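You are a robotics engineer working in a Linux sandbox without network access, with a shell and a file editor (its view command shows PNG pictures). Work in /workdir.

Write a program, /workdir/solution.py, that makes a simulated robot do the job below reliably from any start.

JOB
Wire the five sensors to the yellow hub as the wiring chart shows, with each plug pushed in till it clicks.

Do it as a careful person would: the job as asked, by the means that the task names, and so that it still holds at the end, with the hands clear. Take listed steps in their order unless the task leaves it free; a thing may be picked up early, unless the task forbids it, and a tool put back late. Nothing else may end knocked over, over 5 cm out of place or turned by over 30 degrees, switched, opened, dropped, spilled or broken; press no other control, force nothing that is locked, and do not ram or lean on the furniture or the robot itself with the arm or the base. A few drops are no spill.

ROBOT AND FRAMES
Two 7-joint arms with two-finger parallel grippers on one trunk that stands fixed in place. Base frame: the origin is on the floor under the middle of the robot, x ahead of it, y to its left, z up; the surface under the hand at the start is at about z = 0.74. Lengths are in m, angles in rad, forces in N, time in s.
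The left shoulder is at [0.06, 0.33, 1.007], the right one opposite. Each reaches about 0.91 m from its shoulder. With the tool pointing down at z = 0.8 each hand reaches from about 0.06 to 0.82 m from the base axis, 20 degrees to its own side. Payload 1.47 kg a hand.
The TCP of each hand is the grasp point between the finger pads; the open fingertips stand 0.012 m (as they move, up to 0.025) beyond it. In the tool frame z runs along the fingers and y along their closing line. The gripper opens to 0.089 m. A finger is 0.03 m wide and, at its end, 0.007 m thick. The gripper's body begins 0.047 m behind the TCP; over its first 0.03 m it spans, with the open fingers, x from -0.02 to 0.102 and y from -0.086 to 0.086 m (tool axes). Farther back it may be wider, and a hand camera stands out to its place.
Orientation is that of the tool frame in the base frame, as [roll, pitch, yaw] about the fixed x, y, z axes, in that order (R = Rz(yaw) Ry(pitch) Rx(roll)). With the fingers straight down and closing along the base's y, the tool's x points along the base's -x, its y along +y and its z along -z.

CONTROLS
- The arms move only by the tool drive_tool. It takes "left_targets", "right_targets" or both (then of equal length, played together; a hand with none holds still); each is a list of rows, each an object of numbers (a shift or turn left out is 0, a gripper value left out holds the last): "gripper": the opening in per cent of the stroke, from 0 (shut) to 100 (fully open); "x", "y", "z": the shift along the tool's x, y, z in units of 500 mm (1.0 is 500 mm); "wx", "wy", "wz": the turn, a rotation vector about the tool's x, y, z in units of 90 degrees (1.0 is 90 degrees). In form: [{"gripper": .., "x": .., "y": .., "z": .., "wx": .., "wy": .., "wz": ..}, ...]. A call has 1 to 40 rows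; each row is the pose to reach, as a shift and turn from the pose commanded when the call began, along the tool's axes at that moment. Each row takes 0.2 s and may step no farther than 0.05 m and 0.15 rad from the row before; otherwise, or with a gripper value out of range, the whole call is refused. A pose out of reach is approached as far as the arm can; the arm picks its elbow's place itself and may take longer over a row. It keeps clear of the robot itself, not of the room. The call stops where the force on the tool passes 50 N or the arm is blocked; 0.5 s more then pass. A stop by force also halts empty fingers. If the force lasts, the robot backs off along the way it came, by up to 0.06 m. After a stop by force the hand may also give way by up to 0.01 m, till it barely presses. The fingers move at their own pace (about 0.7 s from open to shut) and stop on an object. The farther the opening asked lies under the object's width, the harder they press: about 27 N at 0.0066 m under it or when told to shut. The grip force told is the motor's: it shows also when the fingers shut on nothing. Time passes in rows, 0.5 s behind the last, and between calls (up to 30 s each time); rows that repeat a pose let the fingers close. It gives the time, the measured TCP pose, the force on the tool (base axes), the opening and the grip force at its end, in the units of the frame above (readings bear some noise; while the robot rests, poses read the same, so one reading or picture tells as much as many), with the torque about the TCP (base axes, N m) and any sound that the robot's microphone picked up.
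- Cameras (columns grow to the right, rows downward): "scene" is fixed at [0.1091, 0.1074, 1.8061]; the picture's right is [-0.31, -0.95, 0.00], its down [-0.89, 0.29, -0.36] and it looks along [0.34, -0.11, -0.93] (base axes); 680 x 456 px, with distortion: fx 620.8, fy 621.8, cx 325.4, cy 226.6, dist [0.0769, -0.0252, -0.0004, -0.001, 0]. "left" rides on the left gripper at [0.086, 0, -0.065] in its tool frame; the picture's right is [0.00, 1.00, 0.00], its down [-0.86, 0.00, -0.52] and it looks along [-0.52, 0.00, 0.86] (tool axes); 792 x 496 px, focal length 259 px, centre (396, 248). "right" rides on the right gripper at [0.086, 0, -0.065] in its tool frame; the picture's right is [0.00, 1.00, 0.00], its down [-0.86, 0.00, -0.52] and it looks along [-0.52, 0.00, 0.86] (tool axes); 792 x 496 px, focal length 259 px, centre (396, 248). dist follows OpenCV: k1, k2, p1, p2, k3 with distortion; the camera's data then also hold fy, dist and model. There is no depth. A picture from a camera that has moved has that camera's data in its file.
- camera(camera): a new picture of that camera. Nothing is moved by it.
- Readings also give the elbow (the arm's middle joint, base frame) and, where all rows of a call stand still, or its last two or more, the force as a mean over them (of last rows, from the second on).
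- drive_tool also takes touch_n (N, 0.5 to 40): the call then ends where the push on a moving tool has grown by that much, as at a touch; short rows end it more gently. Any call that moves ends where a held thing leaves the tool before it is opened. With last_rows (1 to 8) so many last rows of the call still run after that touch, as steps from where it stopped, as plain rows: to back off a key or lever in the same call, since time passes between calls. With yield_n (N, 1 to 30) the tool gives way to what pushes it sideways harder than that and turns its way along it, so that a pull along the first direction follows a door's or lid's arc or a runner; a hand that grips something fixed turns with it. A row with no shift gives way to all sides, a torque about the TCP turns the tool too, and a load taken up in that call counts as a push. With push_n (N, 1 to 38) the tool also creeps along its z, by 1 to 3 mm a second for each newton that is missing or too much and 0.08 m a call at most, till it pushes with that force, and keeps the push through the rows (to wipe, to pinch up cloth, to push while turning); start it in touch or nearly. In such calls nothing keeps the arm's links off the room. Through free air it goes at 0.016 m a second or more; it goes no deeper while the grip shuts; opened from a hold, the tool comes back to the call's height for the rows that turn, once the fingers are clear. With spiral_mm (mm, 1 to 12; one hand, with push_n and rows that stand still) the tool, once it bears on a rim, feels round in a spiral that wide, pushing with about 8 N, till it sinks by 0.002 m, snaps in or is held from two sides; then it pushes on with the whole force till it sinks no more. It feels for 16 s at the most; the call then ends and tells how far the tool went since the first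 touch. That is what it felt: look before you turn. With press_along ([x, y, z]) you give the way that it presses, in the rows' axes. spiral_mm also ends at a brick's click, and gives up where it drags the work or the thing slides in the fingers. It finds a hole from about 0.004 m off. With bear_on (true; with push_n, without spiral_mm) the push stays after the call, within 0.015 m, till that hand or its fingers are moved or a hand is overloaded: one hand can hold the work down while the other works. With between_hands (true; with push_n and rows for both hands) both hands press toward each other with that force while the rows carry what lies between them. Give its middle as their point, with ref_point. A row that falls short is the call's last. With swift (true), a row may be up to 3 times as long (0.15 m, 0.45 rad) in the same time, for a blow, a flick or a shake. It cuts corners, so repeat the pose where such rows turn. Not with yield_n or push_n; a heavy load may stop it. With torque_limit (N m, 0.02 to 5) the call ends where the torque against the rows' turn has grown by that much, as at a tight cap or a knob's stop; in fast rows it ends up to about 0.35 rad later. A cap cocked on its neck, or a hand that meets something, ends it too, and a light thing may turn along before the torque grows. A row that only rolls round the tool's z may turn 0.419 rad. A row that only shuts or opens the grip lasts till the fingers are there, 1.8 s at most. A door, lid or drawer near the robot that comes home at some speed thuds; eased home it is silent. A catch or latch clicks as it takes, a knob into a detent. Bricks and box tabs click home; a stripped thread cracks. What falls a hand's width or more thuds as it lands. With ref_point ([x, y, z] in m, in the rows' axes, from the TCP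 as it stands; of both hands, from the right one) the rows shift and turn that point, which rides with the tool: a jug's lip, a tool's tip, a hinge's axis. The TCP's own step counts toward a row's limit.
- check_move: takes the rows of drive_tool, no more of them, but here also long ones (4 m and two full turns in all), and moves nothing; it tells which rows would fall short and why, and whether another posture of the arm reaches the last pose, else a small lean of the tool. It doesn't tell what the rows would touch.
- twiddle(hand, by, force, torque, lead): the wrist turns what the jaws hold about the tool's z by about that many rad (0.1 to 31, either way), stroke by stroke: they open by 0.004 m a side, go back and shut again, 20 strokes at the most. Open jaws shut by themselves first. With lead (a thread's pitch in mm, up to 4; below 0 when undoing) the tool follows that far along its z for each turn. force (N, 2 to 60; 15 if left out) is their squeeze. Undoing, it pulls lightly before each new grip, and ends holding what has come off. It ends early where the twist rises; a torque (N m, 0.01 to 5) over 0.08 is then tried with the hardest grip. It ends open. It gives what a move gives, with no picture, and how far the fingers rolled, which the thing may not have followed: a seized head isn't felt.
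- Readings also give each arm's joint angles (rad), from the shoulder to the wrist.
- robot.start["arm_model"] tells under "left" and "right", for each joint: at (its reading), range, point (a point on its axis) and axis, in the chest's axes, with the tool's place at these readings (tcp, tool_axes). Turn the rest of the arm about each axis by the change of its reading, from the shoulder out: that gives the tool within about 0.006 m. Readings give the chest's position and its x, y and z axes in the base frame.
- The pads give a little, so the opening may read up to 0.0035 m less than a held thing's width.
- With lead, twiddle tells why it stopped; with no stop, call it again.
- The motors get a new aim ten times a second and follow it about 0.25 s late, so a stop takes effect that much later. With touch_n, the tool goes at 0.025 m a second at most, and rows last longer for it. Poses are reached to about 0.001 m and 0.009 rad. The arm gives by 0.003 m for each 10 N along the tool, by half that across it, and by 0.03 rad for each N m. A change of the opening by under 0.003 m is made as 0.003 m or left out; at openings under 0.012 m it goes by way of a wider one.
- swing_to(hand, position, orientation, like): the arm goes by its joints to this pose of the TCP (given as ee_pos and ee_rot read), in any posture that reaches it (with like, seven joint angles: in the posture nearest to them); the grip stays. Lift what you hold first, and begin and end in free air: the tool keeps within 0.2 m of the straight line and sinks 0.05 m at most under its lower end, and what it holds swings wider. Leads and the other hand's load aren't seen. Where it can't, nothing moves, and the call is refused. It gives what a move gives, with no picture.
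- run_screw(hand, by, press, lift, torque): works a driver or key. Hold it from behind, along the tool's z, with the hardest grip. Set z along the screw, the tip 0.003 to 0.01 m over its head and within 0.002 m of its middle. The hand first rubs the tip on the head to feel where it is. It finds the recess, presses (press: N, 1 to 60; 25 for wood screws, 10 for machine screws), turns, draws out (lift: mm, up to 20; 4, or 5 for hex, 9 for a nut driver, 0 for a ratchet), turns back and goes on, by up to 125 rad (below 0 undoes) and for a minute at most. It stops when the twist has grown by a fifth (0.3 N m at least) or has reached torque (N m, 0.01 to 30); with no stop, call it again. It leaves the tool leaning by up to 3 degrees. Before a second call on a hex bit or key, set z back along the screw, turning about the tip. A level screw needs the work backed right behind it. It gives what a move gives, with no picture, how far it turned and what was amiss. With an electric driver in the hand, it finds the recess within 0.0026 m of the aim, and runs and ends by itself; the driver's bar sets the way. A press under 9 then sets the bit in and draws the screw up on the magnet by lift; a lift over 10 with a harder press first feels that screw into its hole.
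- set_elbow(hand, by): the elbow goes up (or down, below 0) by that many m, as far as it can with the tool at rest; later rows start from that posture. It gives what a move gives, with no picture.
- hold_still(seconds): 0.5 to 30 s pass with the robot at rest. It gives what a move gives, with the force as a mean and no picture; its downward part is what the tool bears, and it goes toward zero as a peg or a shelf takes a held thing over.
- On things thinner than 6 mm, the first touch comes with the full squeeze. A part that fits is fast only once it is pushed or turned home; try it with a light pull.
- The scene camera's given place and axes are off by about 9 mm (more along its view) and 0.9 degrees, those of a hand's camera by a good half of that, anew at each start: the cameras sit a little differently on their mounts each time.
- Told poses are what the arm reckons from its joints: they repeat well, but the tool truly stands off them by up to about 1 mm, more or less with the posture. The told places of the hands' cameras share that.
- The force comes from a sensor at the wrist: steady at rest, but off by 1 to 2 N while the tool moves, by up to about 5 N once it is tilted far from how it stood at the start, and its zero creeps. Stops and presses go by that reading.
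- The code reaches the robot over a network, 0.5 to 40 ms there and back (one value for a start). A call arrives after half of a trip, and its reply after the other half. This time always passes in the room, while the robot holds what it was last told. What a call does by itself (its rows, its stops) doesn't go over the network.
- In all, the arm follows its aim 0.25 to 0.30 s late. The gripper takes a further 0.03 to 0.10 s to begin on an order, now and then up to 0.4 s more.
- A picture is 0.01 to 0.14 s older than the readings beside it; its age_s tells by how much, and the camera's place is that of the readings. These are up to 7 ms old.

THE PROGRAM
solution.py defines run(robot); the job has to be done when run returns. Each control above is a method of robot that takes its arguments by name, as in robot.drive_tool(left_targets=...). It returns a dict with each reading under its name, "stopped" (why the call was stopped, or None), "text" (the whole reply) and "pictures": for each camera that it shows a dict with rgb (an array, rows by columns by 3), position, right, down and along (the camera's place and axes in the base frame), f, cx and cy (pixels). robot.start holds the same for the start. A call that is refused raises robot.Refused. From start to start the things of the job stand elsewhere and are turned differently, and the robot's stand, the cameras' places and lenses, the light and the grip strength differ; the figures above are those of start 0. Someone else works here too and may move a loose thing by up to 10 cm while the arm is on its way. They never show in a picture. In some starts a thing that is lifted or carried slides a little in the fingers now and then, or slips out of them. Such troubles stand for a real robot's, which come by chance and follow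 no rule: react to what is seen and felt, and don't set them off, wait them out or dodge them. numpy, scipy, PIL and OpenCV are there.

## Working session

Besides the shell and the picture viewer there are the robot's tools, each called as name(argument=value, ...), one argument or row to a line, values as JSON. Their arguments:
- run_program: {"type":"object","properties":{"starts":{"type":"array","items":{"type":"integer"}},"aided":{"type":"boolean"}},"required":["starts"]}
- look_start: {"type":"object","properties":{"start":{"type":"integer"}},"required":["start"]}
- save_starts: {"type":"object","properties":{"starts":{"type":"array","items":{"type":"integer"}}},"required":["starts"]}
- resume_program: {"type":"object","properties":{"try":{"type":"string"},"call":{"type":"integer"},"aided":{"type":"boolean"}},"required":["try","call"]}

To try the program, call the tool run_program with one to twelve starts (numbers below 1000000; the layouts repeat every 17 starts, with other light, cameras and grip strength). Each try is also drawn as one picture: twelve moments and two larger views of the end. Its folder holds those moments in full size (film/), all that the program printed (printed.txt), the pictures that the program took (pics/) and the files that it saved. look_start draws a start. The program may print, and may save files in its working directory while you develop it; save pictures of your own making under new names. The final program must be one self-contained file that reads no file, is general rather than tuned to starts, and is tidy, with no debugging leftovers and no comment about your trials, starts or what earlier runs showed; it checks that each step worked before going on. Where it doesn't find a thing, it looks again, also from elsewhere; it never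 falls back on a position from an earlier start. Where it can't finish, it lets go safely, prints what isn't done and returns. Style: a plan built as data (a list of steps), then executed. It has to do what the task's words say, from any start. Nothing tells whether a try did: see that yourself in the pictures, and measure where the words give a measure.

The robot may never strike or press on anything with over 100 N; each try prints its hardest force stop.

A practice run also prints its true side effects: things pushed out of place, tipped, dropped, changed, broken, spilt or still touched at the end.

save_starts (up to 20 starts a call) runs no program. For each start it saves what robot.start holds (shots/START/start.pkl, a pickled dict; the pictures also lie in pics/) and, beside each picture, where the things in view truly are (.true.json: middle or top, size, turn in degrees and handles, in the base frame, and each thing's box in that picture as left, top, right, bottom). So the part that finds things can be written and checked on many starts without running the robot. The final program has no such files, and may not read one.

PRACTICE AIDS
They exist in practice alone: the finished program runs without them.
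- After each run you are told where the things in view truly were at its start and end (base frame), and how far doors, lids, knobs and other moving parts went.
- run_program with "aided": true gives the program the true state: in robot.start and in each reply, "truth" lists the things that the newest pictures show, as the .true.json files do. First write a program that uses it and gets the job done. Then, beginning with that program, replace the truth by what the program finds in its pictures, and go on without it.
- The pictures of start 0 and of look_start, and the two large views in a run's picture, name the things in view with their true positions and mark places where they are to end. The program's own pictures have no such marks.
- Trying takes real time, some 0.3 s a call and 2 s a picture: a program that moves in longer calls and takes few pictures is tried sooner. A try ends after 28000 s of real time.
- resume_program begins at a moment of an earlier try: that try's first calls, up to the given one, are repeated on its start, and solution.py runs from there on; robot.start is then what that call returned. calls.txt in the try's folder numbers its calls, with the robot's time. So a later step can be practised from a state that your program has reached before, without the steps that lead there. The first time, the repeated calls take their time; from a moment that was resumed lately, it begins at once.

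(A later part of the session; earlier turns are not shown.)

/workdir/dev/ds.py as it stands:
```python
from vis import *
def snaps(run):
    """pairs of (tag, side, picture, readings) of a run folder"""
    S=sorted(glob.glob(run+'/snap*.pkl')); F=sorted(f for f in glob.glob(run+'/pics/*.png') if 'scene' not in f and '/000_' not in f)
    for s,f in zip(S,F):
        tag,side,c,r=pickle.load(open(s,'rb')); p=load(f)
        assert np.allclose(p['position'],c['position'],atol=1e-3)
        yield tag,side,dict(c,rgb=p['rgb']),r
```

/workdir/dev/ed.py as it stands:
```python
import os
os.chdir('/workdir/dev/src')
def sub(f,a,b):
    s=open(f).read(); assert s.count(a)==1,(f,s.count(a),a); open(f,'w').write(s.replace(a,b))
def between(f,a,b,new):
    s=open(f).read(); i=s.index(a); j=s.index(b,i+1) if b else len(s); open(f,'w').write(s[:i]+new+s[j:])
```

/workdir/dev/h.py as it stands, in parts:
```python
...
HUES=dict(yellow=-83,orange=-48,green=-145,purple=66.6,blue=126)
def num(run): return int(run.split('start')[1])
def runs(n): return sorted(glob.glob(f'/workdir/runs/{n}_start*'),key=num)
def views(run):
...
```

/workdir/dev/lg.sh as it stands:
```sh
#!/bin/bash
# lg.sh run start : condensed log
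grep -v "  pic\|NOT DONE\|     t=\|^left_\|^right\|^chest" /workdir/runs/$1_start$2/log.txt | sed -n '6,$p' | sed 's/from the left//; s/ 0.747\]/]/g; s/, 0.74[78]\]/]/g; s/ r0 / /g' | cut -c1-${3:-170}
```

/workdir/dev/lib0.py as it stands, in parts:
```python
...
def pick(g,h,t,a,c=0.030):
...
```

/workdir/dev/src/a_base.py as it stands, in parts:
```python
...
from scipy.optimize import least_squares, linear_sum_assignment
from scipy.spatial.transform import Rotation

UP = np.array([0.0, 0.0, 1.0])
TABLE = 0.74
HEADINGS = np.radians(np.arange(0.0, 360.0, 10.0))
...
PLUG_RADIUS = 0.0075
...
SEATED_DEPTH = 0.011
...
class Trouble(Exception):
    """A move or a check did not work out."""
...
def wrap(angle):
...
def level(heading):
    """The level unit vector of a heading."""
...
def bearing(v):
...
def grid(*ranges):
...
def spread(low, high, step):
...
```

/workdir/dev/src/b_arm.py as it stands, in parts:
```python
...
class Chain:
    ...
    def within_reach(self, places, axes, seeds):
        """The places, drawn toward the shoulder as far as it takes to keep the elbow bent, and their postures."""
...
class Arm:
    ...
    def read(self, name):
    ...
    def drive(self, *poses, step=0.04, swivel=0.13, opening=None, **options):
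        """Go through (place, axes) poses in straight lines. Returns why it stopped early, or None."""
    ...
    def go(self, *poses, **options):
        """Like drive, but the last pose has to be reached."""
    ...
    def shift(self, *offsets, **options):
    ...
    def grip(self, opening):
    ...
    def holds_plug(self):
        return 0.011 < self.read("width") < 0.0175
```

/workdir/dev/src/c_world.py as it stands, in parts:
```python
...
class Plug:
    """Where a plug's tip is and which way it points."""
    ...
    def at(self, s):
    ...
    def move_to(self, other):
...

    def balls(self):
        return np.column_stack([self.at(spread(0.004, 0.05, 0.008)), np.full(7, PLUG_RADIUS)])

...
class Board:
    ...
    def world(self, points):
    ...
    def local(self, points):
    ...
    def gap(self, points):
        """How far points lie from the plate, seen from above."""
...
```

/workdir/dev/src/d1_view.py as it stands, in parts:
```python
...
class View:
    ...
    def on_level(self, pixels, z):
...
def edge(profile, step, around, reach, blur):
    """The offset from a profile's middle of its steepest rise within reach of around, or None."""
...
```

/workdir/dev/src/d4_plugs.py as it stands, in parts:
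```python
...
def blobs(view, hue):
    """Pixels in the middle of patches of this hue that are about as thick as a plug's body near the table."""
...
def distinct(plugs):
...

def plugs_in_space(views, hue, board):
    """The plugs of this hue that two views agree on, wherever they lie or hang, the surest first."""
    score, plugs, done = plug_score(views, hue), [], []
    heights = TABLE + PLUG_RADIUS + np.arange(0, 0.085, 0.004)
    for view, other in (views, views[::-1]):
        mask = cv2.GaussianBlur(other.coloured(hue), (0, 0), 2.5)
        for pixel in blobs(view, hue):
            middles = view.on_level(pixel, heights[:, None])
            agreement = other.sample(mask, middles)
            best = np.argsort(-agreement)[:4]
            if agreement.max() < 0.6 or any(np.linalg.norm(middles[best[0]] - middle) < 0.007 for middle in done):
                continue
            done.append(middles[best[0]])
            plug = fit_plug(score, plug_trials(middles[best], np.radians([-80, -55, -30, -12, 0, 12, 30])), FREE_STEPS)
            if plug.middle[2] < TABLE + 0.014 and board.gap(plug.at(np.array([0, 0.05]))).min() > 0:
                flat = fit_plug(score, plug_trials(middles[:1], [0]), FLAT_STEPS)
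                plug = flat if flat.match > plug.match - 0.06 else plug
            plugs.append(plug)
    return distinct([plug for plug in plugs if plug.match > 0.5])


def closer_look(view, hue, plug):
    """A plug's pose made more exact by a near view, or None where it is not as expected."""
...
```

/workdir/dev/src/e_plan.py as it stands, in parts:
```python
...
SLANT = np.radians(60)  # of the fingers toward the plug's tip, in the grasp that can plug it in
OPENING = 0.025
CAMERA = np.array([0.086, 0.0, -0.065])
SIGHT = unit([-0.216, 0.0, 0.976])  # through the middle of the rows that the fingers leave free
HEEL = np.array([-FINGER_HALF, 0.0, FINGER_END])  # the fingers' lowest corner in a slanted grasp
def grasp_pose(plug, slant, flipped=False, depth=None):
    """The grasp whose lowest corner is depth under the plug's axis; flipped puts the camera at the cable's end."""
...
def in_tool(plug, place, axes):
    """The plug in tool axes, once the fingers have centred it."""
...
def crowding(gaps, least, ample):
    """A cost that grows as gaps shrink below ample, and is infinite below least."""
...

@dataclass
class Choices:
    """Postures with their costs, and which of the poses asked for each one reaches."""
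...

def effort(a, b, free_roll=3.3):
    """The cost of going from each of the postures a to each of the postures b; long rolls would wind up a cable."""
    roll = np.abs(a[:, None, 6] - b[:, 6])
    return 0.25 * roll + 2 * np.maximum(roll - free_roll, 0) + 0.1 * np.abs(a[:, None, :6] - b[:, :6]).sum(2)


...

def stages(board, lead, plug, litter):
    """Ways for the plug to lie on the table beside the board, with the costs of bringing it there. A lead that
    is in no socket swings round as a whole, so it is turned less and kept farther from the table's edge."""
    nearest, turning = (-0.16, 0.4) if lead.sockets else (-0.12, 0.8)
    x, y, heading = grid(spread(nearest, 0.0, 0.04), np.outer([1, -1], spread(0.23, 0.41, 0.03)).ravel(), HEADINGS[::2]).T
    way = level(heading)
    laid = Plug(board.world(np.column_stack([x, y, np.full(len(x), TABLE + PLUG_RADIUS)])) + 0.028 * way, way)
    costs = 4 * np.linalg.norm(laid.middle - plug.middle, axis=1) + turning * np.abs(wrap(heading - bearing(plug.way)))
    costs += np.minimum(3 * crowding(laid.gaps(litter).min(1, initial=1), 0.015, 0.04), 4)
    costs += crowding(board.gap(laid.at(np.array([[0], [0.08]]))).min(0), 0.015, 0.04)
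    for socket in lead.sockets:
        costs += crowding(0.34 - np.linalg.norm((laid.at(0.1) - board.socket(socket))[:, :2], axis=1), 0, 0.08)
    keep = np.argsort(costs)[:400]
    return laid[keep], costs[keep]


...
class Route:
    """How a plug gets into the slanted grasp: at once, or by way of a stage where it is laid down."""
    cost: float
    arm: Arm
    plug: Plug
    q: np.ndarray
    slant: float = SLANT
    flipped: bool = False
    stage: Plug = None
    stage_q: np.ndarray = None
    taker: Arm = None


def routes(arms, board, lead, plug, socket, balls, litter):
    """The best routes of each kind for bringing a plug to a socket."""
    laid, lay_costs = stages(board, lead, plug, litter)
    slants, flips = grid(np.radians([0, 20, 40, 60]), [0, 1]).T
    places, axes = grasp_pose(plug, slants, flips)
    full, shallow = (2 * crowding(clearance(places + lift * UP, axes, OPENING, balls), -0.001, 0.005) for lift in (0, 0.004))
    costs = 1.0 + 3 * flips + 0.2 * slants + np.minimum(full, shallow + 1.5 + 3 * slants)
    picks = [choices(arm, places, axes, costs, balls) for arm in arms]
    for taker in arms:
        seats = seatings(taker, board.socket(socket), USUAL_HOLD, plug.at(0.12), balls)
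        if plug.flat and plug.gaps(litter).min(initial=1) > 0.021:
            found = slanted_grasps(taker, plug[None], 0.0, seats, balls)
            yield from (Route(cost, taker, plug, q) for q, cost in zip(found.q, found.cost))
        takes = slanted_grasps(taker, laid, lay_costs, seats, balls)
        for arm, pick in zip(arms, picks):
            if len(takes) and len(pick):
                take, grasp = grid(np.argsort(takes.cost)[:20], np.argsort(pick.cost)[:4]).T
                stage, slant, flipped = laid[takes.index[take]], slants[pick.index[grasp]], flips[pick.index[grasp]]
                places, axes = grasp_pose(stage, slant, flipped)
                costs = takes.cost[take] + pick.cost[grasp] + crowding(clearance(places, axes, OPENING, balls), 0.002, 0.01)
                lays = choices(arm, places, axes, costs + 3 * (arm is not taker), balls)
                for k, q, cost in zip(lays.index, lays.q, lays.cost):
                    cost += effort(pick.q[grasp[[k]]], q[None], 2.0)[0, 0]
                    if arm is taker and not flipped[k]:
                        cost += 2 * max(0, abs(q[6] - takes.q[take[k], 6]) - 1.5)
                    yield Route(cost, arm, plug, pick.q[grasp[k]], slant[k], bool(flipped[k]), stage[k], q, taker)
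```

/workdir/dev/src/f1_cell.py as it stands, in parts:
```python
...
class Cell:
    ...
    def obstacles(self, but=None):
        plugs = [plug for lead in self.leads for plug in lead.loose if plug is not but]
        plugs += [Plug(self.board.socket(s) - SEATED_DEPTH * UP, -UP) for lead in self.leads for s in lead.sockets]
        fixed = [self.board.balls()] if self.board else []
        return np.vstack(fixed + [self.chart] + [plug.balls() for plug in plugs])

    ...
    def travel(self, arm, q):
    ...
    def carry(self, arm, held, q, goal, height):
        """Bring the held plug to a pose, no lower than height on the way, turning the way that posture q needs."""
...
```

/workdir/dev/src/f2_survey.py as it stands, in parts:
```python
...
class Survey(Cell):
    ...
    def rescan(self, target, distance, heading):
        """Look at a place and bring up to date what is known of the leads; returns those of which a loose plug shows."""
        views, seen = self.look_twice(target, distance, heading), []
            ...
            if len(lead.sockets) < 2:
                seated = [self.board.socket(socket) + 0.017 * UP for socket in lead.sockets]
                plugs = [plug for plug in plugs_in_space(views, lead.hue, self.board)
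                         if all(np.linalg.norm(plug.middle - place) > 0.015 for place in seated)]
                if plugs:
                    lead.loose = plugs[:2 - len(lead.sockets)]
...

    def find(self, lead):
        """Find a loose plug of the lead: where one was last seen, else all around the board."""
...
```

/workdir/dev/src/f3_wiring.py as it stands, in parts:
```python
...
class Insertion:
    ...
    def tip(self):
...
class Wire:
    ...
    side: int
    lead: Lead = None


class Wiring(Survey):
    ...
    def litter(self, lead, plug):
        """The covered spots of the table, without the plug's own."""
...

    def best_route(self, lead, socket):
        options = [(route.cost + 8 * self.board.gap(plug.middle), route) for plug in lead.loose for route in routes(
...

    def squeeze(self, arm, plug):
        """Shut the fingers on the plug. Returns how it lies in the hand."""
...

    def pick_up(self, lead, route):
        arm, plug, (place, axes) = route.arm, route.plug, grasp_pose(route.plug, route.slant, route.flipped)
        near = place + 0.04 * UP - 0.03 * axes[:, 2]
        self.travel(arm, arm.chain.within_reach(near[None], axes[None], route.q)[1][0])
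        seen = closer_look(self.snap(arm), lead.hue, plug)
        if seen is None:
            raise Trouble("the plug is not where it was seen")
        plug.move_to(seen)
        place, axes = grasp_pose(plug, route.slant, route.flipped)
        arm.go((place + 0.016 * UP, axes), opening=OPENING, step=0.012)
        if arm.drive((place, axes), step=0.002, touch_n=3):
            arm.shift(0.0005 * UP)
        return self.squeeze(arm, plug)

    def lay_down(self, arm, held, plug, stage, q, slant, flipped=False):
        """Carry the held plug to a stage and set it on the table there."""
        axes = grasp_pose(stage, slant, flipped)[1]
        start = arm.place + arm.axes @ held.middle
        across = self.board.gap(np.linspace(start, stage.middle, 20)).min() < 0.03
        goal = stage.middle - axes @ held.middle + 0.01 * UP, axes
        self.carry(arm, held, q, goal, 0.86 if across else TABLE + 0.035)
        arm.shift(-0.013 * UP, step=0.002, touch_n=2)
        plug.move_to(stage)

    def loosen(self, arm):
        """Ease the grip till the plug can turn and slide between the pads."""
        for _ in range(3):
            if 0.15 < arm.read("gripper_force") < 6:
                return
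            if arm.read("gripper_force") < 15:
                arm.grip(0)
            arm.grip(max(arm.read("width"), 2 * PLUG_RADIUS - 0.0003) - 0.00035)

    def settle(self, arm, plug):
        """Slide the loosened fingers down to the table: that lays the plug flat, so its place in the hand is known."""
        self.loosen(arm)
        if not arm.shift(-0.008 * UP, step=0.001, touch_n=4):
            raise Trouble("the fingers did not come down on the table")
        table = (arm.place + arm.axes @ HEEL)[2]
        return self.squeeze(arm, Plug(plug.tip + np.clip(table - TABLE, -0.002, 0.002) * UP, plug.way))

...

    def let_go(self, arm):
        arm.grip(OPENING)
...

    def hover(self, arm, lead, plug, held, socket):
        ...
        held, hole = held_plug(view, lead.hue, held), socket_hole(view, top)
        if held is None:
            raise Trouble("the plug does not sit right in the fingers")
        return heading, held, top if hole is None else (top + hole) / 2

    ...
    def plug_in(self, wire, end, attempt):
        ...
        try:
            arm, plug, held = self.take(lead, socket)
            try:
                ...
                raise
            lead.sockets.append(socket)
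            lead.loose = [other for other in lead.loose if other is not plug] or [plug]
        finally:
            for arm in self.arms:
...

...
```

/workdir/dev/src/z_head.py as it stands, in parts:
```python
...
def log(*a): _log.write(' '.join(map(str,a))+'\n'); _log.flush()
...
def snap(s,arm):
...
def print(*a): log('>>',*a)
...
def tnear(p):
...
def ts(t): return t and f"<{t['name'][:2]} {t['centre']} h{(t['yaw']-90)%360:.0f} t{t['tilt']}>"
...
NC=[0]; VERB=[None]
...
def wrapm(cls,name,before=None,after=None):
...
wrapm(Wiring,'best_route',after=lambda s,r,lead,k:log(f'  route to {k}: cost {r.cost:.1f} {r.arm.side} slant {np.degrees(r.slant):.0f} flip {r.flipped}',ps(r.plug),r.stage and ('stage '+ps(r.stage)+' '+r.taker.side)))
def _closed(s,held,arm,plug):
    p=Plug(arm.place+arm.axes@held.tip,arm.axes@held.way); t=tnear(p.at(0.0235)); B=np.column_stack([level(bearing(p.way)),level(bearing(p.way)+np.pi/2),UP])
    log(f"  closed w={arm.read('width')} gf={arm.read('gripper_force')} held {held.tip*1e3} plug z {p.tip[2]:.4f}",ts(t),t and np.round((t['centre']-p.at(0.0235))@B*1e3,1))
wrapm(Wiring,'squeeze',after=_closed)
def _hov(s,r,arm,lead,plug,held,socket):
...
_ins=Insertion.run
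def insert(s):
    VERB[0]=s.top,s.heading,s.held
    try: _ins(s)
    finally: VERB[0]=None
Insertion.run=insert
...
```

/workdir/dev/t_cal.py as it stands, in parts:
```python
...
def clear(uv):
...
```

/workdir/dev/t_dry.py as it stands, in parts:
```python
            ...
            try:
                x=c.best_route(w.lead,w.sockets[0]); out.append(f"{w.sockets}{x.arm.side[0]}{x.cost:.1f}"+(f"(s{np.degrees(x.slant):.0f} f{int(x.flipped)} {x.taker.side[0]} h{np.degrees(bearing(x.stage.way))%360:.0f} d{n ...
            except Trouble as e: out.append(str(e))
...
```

```bash
cd /workdir/dev
cat > t_fp.py <<'E'
from h import *
import sys
from multiprocessing import Pool
def job(a):
    r,k=a; V=list(views(r)); (t1,v1,b,r1),(t2,v2,_,r2)=V[k-1],V[k]; out=[]
    T=[t for t in r2.get('truth',[])+r1.get('truth',[]) if t['name'].endswith('plug')]
    for n,h in HUES.items():
        P=plugs_in_space([v1,v2],np.radians(h),b); own={tuple(t['centre']) for t in T if t['name'].startswith(n)}
        for p in P:
            d=min([np.linalg.norm(np.array(c)-p.at(0.0235)) for c in own],default=1)
            out.append((r[-10:],k+1,n,round(p.match,2),round(d*1e3),b.local(p.at(0.0235)).round(3),round(np.degrees(np.arcsin(p.way[2])))))
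    return out
jobs=[]
for n in sys.argv[1:]:
  for r in runs(n):
    ks=[k for k,(t,_,_,_) in enumerate(views(r)) if t.startswith('look_twice')]
    jobs+=[(r,k) for k in (ks if num(r)==0 else ks[:4])]
with Pool(4) as p: R=sum(p.map(job,jobs),[])
pickle.dump(R,open('../tmp/fp.pkl','wb'))
good=[x for x in R if x[4]<=6]; print('true',len(good),np.percentile([x[3] for x in good],[0,5,25,50]))
for x in R:
    if x[4]>6 or x[3]<0.62: print(*x)
E
nproc; time python3 t_fp.py 017 | head -70
```

```text
2
true 152 [0.51 0.62 0.69 0.84]
017_start0 11 yellow 0.5 311 [0.014 0.131 0.763] -26
017_start0 15 yellow 0.51 311 [0.015 0.131 0.762] -26
017_start0 15 green 0.58 5 [0.004 0.047 0.797] -77
017_start0 20 yellow 0.53 311 [-0.032  0.123  0.769] -19
017_start0 20 green 0.7 21 [-0.106 -0.088  0.808] -61
017_start0 20 green 0.54 83 [-0.134 -0.01   0.747] -63
017_start0 20 green 0.52 16 [-0.109 -0.061  0.813] 12
017_start0 20 green 0.51 9 [0.002 0.059 0.795] -70
017_start0 24 yellow 0.56 564 [ 0.018 -0.126  0.774] 34
017_start0 24 yellow 0.53 560 [-0.035 -0.126  0.758] -27
017_start0 24 yellow 0.5 568 [ 0.008 -0.129  0.799] 51
017_start0 24 green 0.59 3 [0.    0.053 0.794] -83
017_start0 24 green 0.58 2 [-0.111 -0.068  0.798] -80
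017_start0 29 yellow 0.57 390 [0.004 0.05  0.792] 72
017_start0 29 green 0.66 9 [0.006 0.043 0.794] -77
017_start0 33 yellow 0.54 391 [0.005 0.05  0.791] 72
017_start0 33 yellow 0.51 478 [-0.045 -0.044  0.764] 10
017_start0 33 orange 0.54 9 [-0.103  0.133  0.804] 2
017_start0 33 green 0.65 8 [0.006 0.044 0.794] -78
017_start0 38 yellow 0.59 561 [ 0.004 -0.124  0.766] -17
017_start0 38 yellow 0.55 465 [-0.075 -0.023  0.837] -1
017_start0 38 purple 0.54 73 [-0.101 -0.063  0.764] 43
017_start0 41 orange 0.61 1 [-0.11   0.135  0.8  ] -86
017_start0 41 green 0.51 5 [0.005 0.049 0.799] -68
017_start0 46 yellow 0.56 564 [ 0.014 -0.126  0.747] -64
017_start0 50 yellow 0.54 509 [-0.005 -0.069  0.812] -52
017_start0 50 yellow 0.53 507 [-0.027 -0.073  0.769] 3
017_start0 50 yellow 0.53 305 [-0.033  0.129  0.767] -12
017_start0 50 green 0.73 15 [-0.107 -0.082  0.807] -66
017_start0 50 green 0.55 88 [-0.138 -0.006  0.744] -62
017_start0 50 purple 0.6 18 [-0.11  -0.017  0.806] -52
017_start0 50 purple 0.51 88 [-0.125  0.085  0.785] -10
017_start0 55 yellow 0.54 302 [-0.033  0.133  0.764] -12
017_start0 55 yellow 0.51 498 [-0.027 -0.064  0.762] -6
017_start0 55 green 0.71 15 [-0.106 -0.081  0.805] -62
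017_start0 55 green 0.51 91 [-0.139 -0.005  0.742] -58
017_start0 55 purple 0.59 14 [-0.109 -0.014  0.803] -52
017_start0 59 yellow 0.6 1 [-0.058  0.434  0.747] 0
017_start0 59 yellow 0.54 510 [-0.005 -0.07   0.813] -53
017_start0 59 yellow 0.53 300 [-0.033  0.135  0.764] -10
017_start0 59 yellow 0.52 507 [-0.026 -0.073  0.769] 3
017_start0 59 green 0.72 17 [-0.106 -0.083  0.807] -62
017_start0 59 green 0.54 89 [-0.137 -0.005  0.744] -63
017_start0 59 purple 0.59 18 [-0.109 -0.017  0.806] -51
017_start0 59 purple 0.51 82 [-0.124  0.08   0.789] -11
017_start0 64 yellow 0.54 300 [-0.033  0.135  0.763] -10
017_start0 64 green 0.71 14 [-0.107 -0.081  0.805] -60
017_start0 64 green 0.51 91 [-0.139 -0.005  0.743] -59
017_start0 64 purple 0.58 13 [-0.11  -0.013  0.803] -52
017_start0 69 yellow 0.52 301 [-0.033  0.133  0.764] -9
017_start0 69 green 0.72 15 [-0.106 -0.082  0.806] -64
017_start0 69 purple 0.58 16 [-0.109 -0.015  0.804] -54
017_start0 78 yellow 0.5 99 [0.009 0.086 0.777] 27
017_start0 81 yellow 0.6 189 [-0.003  0.021  0.808] 6
017_start0 81 yellow 0.59 151 [ 0.004 -0.039  0.778] -31
017_start0 81 purple 0.57 13 [ 0.001 -0.111  0.802] 8
017_start0 81 purple 0.51 15 [ 0.006 -0.104  0.809] -22
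017_start3 11 yellow 0.59 4 [-0.137  0.442  0.748] 0
017_start3 11 yellow 0.54 580 [-0.036 -0.128  0.768] -18
017_start3 20 orange 0.68 10 [-0.205  0.306  0.757] 21
017_start3 25 yellow 0.52 596 [ 0.015 -0.133  0.763] -21
017_start3 25 yellow 0.51 361 [0.016 0.118 0.78 ] 33
017_start3 25 green 0.66 9 [0.002 0.051 0.805] -74
017_start9 16 green 0.66 17 [0.007 0.038 0.788] -83
017_start9 19 yellow 0.51 351 [0.016 0.132 0.763] -21
017_start9 19 yellow 0.51 568 [ 0.014 -0.119  0.78 ] 32
017_start9 22 yellow 0.52 536 [-0.051 -0.109  0.784] 15
017_start9 22 yellow 0.51 571 [ 0.016 -0.122  0.778] 33
017_start9 22 yellow 0.51 351 [0.016 0.131 0.762] -21
real	1m7.247s
user	1m58.821s
sys	0m9.188s
```

```bash
cd /workdir/dev; python3 - <<'E'
from ed import *
sub('a_base.py','from scipy.spatial.transform','from scipy.spatial import KDTree\nfrom scipy.spatial.transform')
sub('b_arm.py','return 0.011 < self.read("width") < 0.0175','return 0.011 < self.read("width") < 0.0175 and self.read("gripper_force") > 0.7')
sub('e_plan.py','OPENING = 0.025\n','OPENING = 0.025\nLIGHT = 2 * PLUG_RADIUS - 0.00075  # closed to this, the pads carry a plug but let it turn and slide under a push\n')
sub('e_plan.py','free_roll=3.3','free_roll=4.0')
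between('e_plan.py','def stages(','@dataclass\nclass Route','''def flat_plugs(middles, headings):
    way = level(headings)
    return Plug(middles * [1, 1, 0] + (TABLE + PLUG_RADIUS) * UP + 0.028 * way, way)


def stages(board, lead, plug, litter):
    """Ways for the plug to lie on the table beside the board, with the costs of bringing it there. A lead that
    is in no socket swings round as a whole, so it is turned less and kept farther from the table's edge."""
    nearest, turning = (-0.16, 0.4) if lead.sockets else (-0.12, 0.8)
    cells = grid(spread(nearest, 0.04, 0.04), np.outer([1, -1], spread(0.23, 0.41, 0.03)).ravel(), HEADINGS[::2])
    poses = cells[:, None] + grid([-0.013, 0, 0.013], [-0.01, 0, 0.01], [0])
    laid = flat_plugs(board.world(poses * [1, 1, 0]), poses[..., 2])
    costs = 4 * np.linalg.norm(laid.middle - plug.middle, axis=-1) + turning * np.abs(wrap(poses[..., 2] - bearing(plug.way)))
    costs += crowding(np.minimum(board.gap(laid.tip), board.gap(laid.at(0.08))), 0.015, 0.04)
    if len(litter):
        spots = KDTree(litter[:, :2])
        gaps = [spots.query(laid.at(s)[..., :2])[0] - room for s, room in ((0.01, 0.011), (0.03, 0.018), (0.05, 0.018))]
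        costs += np.minimum(2 * crowding(np.min(gaps, 0), 0, 0.015), 4)
    for socket in lead.sockets:
        costs += crowding(0.34 - np.linalg.norm((laid.at(0.1) - board.socket(socket))[..., :2], axis=-1), 0, 0.08)
    best = np.arange(len(cells)), costs.argmin(1)
    keep = np.argsort(costs[best])[:600]
    return laid[best][keep], costs[best][keep]


def overturned(plug, stage, loose):
    """A stage turned farther where the plug is to be let go, since its cable springs back."""
    heading = bearing(stage.way)
    return flat_plugs(stage.middle, heading + loose * np.clip(2 * wrap(heading - bearing(plug.way)), -0.7, 0.7))


''')
sub('e_plan.py','''    taker: Arm = None

''','''    taker: Arm = None

    def resembles(self, other):
        if (self.arm, self.flipped, self.stage is None) != (other.arm, other.flipped, other.stage is None):
            return False
        return np.linalg.norm((self.stage or self.plug).at(0.06) - (other.stage or other.plug).at(0.06)) < 0.03

''')
sub('e_plan.py','''                stage, slant, flipped = laid[takes.index[take]], slants[pick.index[grasp]], flips[pick.index[grasp]]
''','''                slant, flipped = slants[pick.index[grasp]], flips[pick.index[grasp]]
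                stage = overturned(plug, laid[takes.index[take]], (flipped > 0) | (arm is not taker))
''')
sub('e_plan.py','np.argsort(takes.cost)[:20]','np.argsort(takes.cost)[:40]')
sub('e_plan.py',"slants, flips = grid(np.radians([0, 20, 40, 60]), [0, 1]).T","slants, flips = grid(np.radians([0, 20, 40, 55]), [0, 1]).T")
# detector
sub('d4_plugs.py','''def plugs_in_space(views, hue, board):
    """The plugs of this hue that two views agree on, wherever they lie or hang, the surest first."""''','''def plugs_in_space(views, hue, board, seated):
    """The plugs of this hue but the seated ones that two views agree on, wherever they lie or hang, the surest first."""''')
sub('d4_plugs.py','''        for pixel in blobs(view, hue):
            middles = view.on_level(pixel, heights[:, None])
''','''        for pixel in blobs(view, hue):
            middles = view.on_level(pixel, heights[:, None])
            if any(np.linalg.norm(middles[:, None] - plug.balls()[2:, :3], axis=2).min() < 0.01 for plug in seated):
                continue
''')
sub('d4_plugs.py','return distinct([plug for plug in plugs if plug.match > 0.5])','return distinct([plug for plug in plugs if plug.match > (0.55 if plug.flat else 0.62)])')
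sub('c_world.py','''    def balls(self):
        """The board's top''','''    def seated(self, index):
        return Plug(self.socket(index) - SEATED_DEPTH * UP, -UP)

    def balls(self):
        """The board's top''')
sub('f1_cell.py','Plug(self.board.socket(s) - SEATED_DEPTH * UP, -UP)','self.board.seated(s)')
between('f2_survey.py','                seated = [self.board.socket','                if plugs:','''                plugs = plugs_in_space(views, lead.hue, self.board, [self.board.seated(s) for s in lead.sockets])
''')
sub('f3_wiring.py','''    lead: Lead = None
''','''    lead: Lead = None
    tried: list = field(default_factory=list)
''')
between('f3_wiring.py','    def best_route(','    def squeeze(','''    def best_route(self, wire, socket):
        """The cheapest route, with those made dearer that are like ones tried in vain."""
        def cost(route):
            return route.cost + 8 * self.board.gap(route.plug.middle) + sum(map(route.resembles, wire.tried))

        lead = wire.lead
        options = [route for plug in lead.loose for route in routes(
            self.arms, self.board, lead, plug, socket, self.obstacles(but=plug), self.litter(lead, plug))]
        route = min(options, key=cost, default=None)
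        if route is None or np.isinf(route.cost):
            raise Trouble("no hand can get at the plug")
        wire.tried.append(replace(route, plug=replace(route.plug)))
        return route

''')
between('f3_wiring.py','    def squeeze(','    def let_go(','''    def pick_up(self, lead, route):
        """Take the plug in the light grip, or firmly where the fingers cannot get down far enough for that."""
        arm, plug, (place, axes) = route.arm, route.plug, grasp_pose(route.plug, route.slant, route.flipped)
        near = place + 0.04 * UP - 0.03 * axes[:, 2]
        self.travel(arm, arm.chain.within_reach(near[None], axes[None], route.q)[1][0])
        seen = closer_look(self.snap(arm), lead.hue, plug)
        if seen is None:
            raise Trouble("the plug is not where it was seen")
        plug.move_to(seen)
        place, axes = grasp_pose(plug, route.slant, route.flipped)
        arm.go((place + 0.016 * UP, axes), opening=OPENING, step=0.012)
        if arm.drive((place, axes), step=0.002, touch_n=3):
            arm.shift(0.0005 * UP)
        for opening in (LIGHT, 0):
            arm.grip(opening)
            if arm.holds_plug:
                return in_tool(plug, arm.place, arm.axes)
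        raise Trouble("the fingers did not close on the plug")

    def lay_down(self, arm, held, plug, stage, q, slant, flipped=False):
        """Carry the held plug to a stage and set it on the table there."""
        axes = grasp_pose(stage, slant, flipped)[1]
        start, place = arm.place + arm.axes @ held.middle, stage.middle - axes @ held.middle
        across = self.board.gap(np.linspace(start, stage.middle, 20)).min() < 0.015
        self.carry(arm, held, q, (place + 0.01 * UP, axes), 0.85 if across else TABLE + 0.03)
        arm.drive((place - 0.0005 * UP, axes), step=0.003, touch_n=4)
        plug.move_to(stage)

    def settle(self, arm, plug, slant):
        """Tilt the lightly closed fingers to the slanted grasp, slide them down to the table and shut them.
        That lays the plug flat, so it is known how it lies in the hand."""
        if arm.read("gripper_force") > 8:
            arm.grip(LIGHT)
        if slant < SLANT:
            arm.go(*[grasp_pose(plug, tilt) for tilt in spread(slant, SLANT, 0.1)[1:]])
        if not arm.shift(-0.008 * UP, step=0.001, touch_n=4):
            raise Trouble("the fingers did not come down on the table")
        table = (arm.place + arm.axes @ HEEL)[2]
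        arm.grip(0)
        if not arm.holds_plug:
            raise Trouble("the plug slid out of the fingers")
        return in_tool(Plug(plug.tip + np.clip(table - TABLE, -0.002, 0.002) * UP, plug.way), arm.place, arm.axes)

    def take(self, wire, socket):
        """Get a plug of the wire's lead into the slanted grasp of a hand that can reach the socket."""
        for _ in range(3):
            self.find(wire.lead)
            route = self.best_route(wire, socket)
            arm, plug, held = route.arm, route.plug, self.pick_up(wire.lead, route)
            if route.stage is not None:
                self.lay_down(arm, held, plug, route.stage, route.stage_q, route.slant, route.flipped)
            if route.stage is None or (route.taker is arm and not route.flipped):
                return arm, plug, self.settle(arm, plug, route.slant)
            self.let_go(arm)
        raise Trouble("the plug does not come to lie within reach")

''')
sub('f3_wiring.py','arm, plug, held = self.take(lead, socket)','arm, plug, held = self.take(wire, socket)')
sub('f3_wiring.py','''            lead.sockets.append(socket)
''','''            lead.sockets.append(socket)
            wire.tried.clear()
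''')
sub('f3_wiring.py','''        if held is None:
            raise Trouble("the plug does not sit''','''        if held is None or not 0.02 < (held.tip - HEEL) @ held.way < 0.039:
            raise Trouble("the plug does not sit''')
sub('z_head.py',"wrapm(Wiring,'squeeze',after=_closed)","wrapm(Wiring,'settle',after=_closed); wrapm(Wiring,'pick_up',after=lambda s,r,lead,route:route.stage and _closed(s,r,route.arm,0,0))")
sub('z_head.py',"def _closed(s,held,arm,plug):","def _closed(s,held,arm,plug,slant):")
sub('z_head.py',"""held {held.tip*1e3} plug z {p.tip[2]:.4f}",ts(t),t and""",""" z {p.tip[2]:.4f}",t and (t['name'][:2],t['tilt']),t and""")
sub('z_head.py',"""    try: _ins(s)
    finally: VERB[0]=None""","""    n=NC[0]; t=tnear(s.tip)
    try: _ins(s)
    finally:
        VERB[0]=None; B=np.column_stack([level(s.heading),level(s.heading+np.pi/2)])
        log('  insert calls',NC[0]-n,'tilt',t and t['tilt'],'aim',s.aim is not None and np.round((s.aim-s.top[:2])@B[:2]*1e3,1),f"t={s.arm.readings['clock']:.0f}")""")
E
sed -i 's/x=c.best_route(w.lead,w.sockets\[0\])/x=c.best_route(w,w.sockets[0])/' t_dry.py; ./build.sh z_head.py; time python3 t_dry.py
```

```text
1553 /workdir/solution.py
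0 (6, 3)l1.9 (9, 2)r2.1 (0, 7)l2.2 (5, 1)l2.4 (4, 8)r2.8 6s
1 (6, 3)l2.0 (9, 2)r3.1(s0 f0 r h200 d0.06) (0, 7)l2.4 (5, 1)l2.0 (4, 8)r2.1 5s
2 (6, 3)l1.7 (9, 2)r3.3 (0, 7)l1.5 (5, 1)l3.6(s0 f0 l h200 d0.05) (4, 8)r3.9(s0 f0 r h200 d0.04) 5s
3 (6, 3)l4.6(s0 f0 l h240 d0.06) (9, 2)r3.4(s0 f0 r h240 d0.04) (0, 7)l2.3 (5, 1)l4.8(s0 f0 l h140 d0.02) (4, 8)r4.9(s20 f0 r h240 d0.04) 5s
5 (6, 3)l1.6 (9, 2)r2.1 (0, 7)l2.3 (5, 1)l3.3(s0 f0 l h160 d0.02) (4, 8)r4.4(s40 f0 r h220 d0.02) 5s
9 (6, 3)l2.9(s0 f0 l h220 d0.02) (9, 2)r3.4(s0 f0 r h140 d0.02) (0, 7)l1.8 (5, 1)l2.3 (4, 8)r3.4(s20 f0 r h220 d0.00) 5s
10 (6, 3)l1.5 (9, 2)r3.9(s0 f0 r h140 d0.06) (0, 7)l1.5 (5, 1)l2.7 (4, 8)r1.7 5s
12 (6, 3)l2.5 (9, 2)r4.0(s0 f0 r h240 d0.12) (0, 7)l4.0(s0 f0 l h220 d0.02) (5, 1)l3.4(s0 f0 l h120 d0.02) (4, 8)r3.1 5s
14 (6, 3)l3.5(s0 f0 l h240 d0.03) (9, 2)r5.2(s20 f0 r h240 d0.17) (0, 7)l3.8(s0 f0 l h80 d0.01) (5, 1)l3.8(s0 f0 l h100 d0.00) (4, 8)r3.9(s20 f0 r h240 d0.04) 5s
16 (6, 3)l1.9 (9, 2)r3.0(s20 f0 r h220 d0.15) (0, 7)l3.9(s0 f0 l h200 d0.05) (5, 1)l1.8 (4, 8)r1.7 5s
real	1m18.155s
user	1m15.748s
sys	0m5.820s
```

run_program(
  starts=[3,9,13,14,2],
  aided=true,
)

```text
start 3: the program ran to its end; ended at 238 s after 153 calls; force stops 0; side effects: none; picture: runs/019_start3/film.png
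truly, at the start (base frame, m): yellow lead middle [0.676, 0.501, 0.743]; yellow plug middle [0.54, 0.486, 0.747], turned -74.0 degrees; yellow plug middle [0.553, 0.442, 0.747], turned -74.0 degrees; orange lead middle [0.62, 0.333, 0.743]; orange plug middle [0.485, 0.351, 0.747], turned -88.0 degrees; orange plug middle [0.487, 0.305, 0.747], turned -88.0 degrees; green lead middle [0.767, 0.312, 0.744]; green plug middle [0.632, 0.329, 0.748], turned -88.0 degrees; green plug middle [0.634, 0.284, 0.747], turned -87.0 degrees; purple lead middle [0.657, -0.215, 0.743]; purple plug middle [0.519, -0.232, 0.747], turned -64.0 degrees; purple plug middle [0.539, -0.272, 0.747], turned -64.0 degrees; blue lead middle [0.641, -0.396, 0.743]; blue plug middle [0.513, -0.352, 0.747], turned -99.0 degrees; blue plug middle [0.505, -0.397, 0.747], turned -99.0 degrees
truly, at the end (base frame, m): yellow lead middle [0.676, 0.501, 0.743]; yellow plug middle [0.54, 0.486, 0.747], turned -74.0 degrees; yellow plug middle [0.553, 0.442, 0.747], turned -74.0 degrees; orange lead middle [0.62, 0.333, 0.743]; orange plug middle [0.485, 0.351, 0.748], turned -87.0 degrees; orange plug middle [0.487, 0.309, 0.747], turned -90.0 degrees; green lead middle [0.595, 0.139, 0.792]; green plug middle [0.694, 0.05, 0.796], turned -40.0 degrees; green plug middle [0.504, 0.283, 0.748], turned -101.0 degrees; purple lead middle [0.657, -0.215, 0.743]; purple plug middle [0.519, -0.232, 0.747], turned -64.0 degrees; purple plug middle [0.539, -0.272, 0.747], turned -64.0 degrees; blue lead middle [0.641, -0.396, 0.743]; blue plug middle [0.513, -0.352, 0.747], turned -99.0 degrees; blue plug middle [0.505, -0.397, 0.747], turned -99.0 degrees; wiring chart middle [0.964, -0.018, 0.873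], turned -87.0 degrees

start 9: the program ran to its end; ended at 910 s after 627 calls; force stops 0; side effects: none; picture: runs/019_start9/film.png
truly, at the start (base frame, m): yellow lead middle [0.571, 0.332, 0.743]; yellow plug middle [0.436, 0.349, 0.747], turned -87.0 degrees; yellow plug middle [0.438, 0.304, 0.747], turned -87.0 degrees; orange lead middle [0.587, 0.236, 0.743]; orange plug middle [0.452, 0.252, 0.747], turned -87.0 degrees; orange plug middle [0.454, 0.207, 0.747], turned -87.0 degrees; green lead middle [0.682, 0.195, 0.745]; green plug middle [0.551, 0.158, 0.747], turned 104.0 degrees; green plug middle [0.578, 0.12, 0.748], turned 131.0 degrees; purple lead middle [0.673, -0.409, 0.745]; purple plug middle [0.55, -0.339, 0.747], turned -112.0 degrees; purple plug middle [0.543, -0.384, 0.747], turned -111.0 degrees; blue lead middle [0.683, -0.437, 0.745]; blue plug middle [0.547, -0.459, 0.748], turned -71.0 degrees; blue plug middle [0.566, -0.503, 0.747], turned -72.0 degrees
truly, at the end (base frame, m): yellow lead middle [0.607, 0.029, 0.845]; yellow plug middle [0.534, -0.031, 0.8], turned -54.0 degrees; yellow plug middle [0.644, 0.0, 0.796], turned -141.0 degrees; orange lead middle [0.638, -0.008, 0.849]; orange plug middle [0.644, -0.1, 0.796], turned -149.0 degrees; orange plug middle [0.535, 0.036, 0.8], turned 18.0 degrees; green lead middle [0.56, -0.045, 0.818]; green plug middle [0.644, -0.05, 0.796], turned 152.0 degrees; green plug middle [0.534, -0.167, 0.8], turned 74.0 degrees; purple lead middle [0.543, -0.191, 0.811]; purple plug middle [0.534, -0.099, 0.8], turned -109.0 degrees; purple plug middle [0.644, -0.2, 0.796], turned 149.0 degrees; blue lead middle [0.55, -0.23, 0.766]; blue plug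 middle [0.637, -0.32, 0.748], turned 43.0 degrees; blue plug middle [0.652, -0.305, 0.748], turned 49.0 degrees; notebook middle [0.99, -0.57, 0.746], turned -82.0 degrees

start 13: the program ran to its end; ended at 648 s after 442 calls; force stops 0; side effects: none; picture: runs/019_start13/film.png
truly, at the start (base frame, m): yellow lead middle [0.631, 0.338, 0.743]; yellow plug middle [0.507, 0.394, 0.747], turned -105.0 degrees; yellow plug middle [0.495, 0.349, 0.747], turned -105.0 degrees; orange lead middle [0.584, 0.215, 0.744]; orange plug middle [0.464, 0.278, 0.747], turned -104.0 degrees; orange plug middle [0.449, 0.234, 0.747], turned -105.0 degrees; green lead middle [0.647, 0.189, 0.744]; green plug middle [0.513, 0.168, 0.748], turned -73.0 degrees; green plug middle [0.525, 0.125, 0.747], turned -72.0 degrees; purple lead middle [0.599, -0.308, 0.743]; purple plug middle [0.461, -0.319, 0.747], turned -66.0 degrees; purple plug middle [0.479, -0.361, 0.747], turned -66.0 degrees; blue lead middle [0.629, -0.441, 0.743]; blue plug middle [0.493, -0.454, 0.747], turned -75.0 degrees; blue plug middle [0.505, -0.498, 0.747], turned -75.0 degrees
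truly, at the end (base frame, m): yellow lead middle [0.539, 0.022, 0.802]; yellow plug middle [0.484, -0.031, 0.8], turned -35.0 degrees; yellow plug middle [0.594, 0.0, 0.796], turned -131.0 degrees; orange lead middle [0.474, -0.046, 0.83]; orange plug middle [0.594, -0.1, 0.796], turned -5.0 degrees; orange plug middle [0.484, 0.036, 0.8], turned 20.0 degrees; green lead middle [0.495, -0.072, 0.815]; green plug middle [0.484, -0.168, 0.8], turned -26.0 degrees; green plug middle [0.594, -0.049, 0.796], turned -40.0 degrees; purple lead middle [0.547, -0.168, 0.817]; purple plug middle [0.484, -0.101, 0.8], turned -43.0 degrees; purple plug middle [0.593, -0.199, 0.796], turned 149.0 degrees; blue lead middle [0.522, -0.133, 0.842]; blue plug middle [0.484, -0.236, 0.801], turned -58.0 degrees; blue plug middle [0.593, -0.15, 0.796], turned 135.0 degrees

start 14: the program ran to its end; ended at 39 s after 26 calls; force stops 0; side effects: none; picture: runs/019_start14/film.png
truly, at the start (base frame, m): yellow lead middle [0.755, 0.241, 0.743]; yellow plug middle [0.636, 0.309, 0.747], turned -112.0 degrees; yellow plug middle [0.621, 0.266, 0.747], turned -110.0 degrees; orange lead middle [0.793, 0.125, 0.746]; orange plug middle [0.697, 0.221, 0.748], turned -124.0 degrees; orange plug middle [0.668, 0.181, 0.747], turned -122.0 degrees; green lead middle [0.715, 0.136, 0.743]; green plug middle [0.579, 0.117, 0.747], turned -73.0 degrees; green plug middle [0.594, 0.075, 0.747], turned -74.0 degrees; purple lead middle [0.67, -0.416, 0.743]; purple plug middle [0.538, -0.384, 0.747], turned -94.0 degrees; purple plug middle [0.535, -0.43, 0.747], turned -94.0 degrees; blue lead middle [0.706, -0.483, 0.743]; blue plug middle [0.57, -0.478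, 0.747], turned -82.0 degrees; blue plug middle [0.576, -0.523, 0.747], turned -82.0 degrees
truly, at the end (base frame, m): yellow lead middle [0.755, 0.241, 0.743]; yellow plug middle [0.636, 0.309, 0.747], turned -112.0 degrees; yellow plug middle [0.621, 0.266, 0.747], turned -110.0 degrees; orange lead middle [0.793, 0.125, 0.746]; orange plug middle [0.697, 0.221, 0.748], turned -124.0 degrees; orange plug middle [0.668, 0.181, 0.747], turned -122.0 degrees; green lead middle [0.715, 0.136, 0.743]; green plug middle [0.579, 0.117, 0.747], turned -73.0 degrees; green plug middle [0.594, 0.075, 0.747], turned -74.0 degrees; purple lead middle [0.67, -0.416, 0.743]; purple plug middle [0.538, -0.384, 0.747], turned -94.0 degrees; purple plug middle [0.535, -0.43, 0.747], turned -94.0 degrees; blue lead middle [0.706, -0.483, 0.743]; blue plug middle [0.57, -0.478, 0.747], turned -82.0 degrees; blue plug middle [0.576, -0.523, 0.747], turned -82.0 degrees

start 2: the program ran to its end; ended at 613 s after 434 calls; force stops 0; side effects: none; picture: runs/019_start2/film.png
truly, at the start (base frame, m): yellow lead middle [0.636, 0.255, 0.743]; yellow plug middle [0.5, 0.268, 0.747], turned -85.0 degrees; yellow plug middle [0.504, 0.222, 0.747], turned -85.0 degrees; orange lead middle [0.534, 0.201, 0.744]; orange plug middle [0.406, 0.24, 0.747], turned -68.0 degrees; orange plug middle [0.423, 0.198, 0.747], turned -68.0 degrees; green lead middle [0.531, 0.091, 0.743]; green plug middle [0.401, 0.131, 0.747], turned -97.0 degrees; green plug middle [0.395, 0.086, 0.747], turned -97.0 degrees; purple lead middle [0.623, -0.458, 0.743]; purple plug middle [0.508, -0.385, 0.747], turned -112.0 degrees; purple plug middle [0.49, -0.427, 0.747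], turned -112.0 degrees; blue lead middle [0.642, -0.567, 0.743]; blue plug middle [0.522, -0.501, 0.747], turned -109.0 degrees; blue plug middle [0.507, -0.544, 0.747], turned -109.0 degrees; wiring chart middle [0.835, -0.219, 0.873], turned -74.0 degrees
truly, at the end (base frame, m): yellow lead middle [0.545, -0.039, 0.915]; yellow plug middle [0.593, -0.05, 0.796], turned -82.0 degrees; yellow plug middle [0.484, -0.082, 0.8], turned -14.0 degrees; orange lead middle [0.561, -0.084, 0.826]; orange plug middle [0.594, -0.15, 0.796], turned 48.0 degrees; orange plug middle [0.484, -0.013, 0.8], turned -20.0 degrees; green lead middle [0.504, -0.103, 0.814]; green plug middle [0.484, -0.217, 0.8], turned -116.0 degrees; green plug middle [0.594, -0.1, 0.796], turned -35.0 degrees; purple lead middle [0.493, -0.25, 0.821]; purple plug middle [0.594, -0.25, 0.796], turned 152.0 degrees; purple plug middle [0.484, -0.15, 0.8], turned -176.0 degrees; blue lead middle [0.521, -0.185, 0.84]; blue plug middle [0.484, -0.286, 0.8], turned -90.0 degrees; blue plug middle [0.593, -0.2, 0.796], turned 147.0 degrees
```

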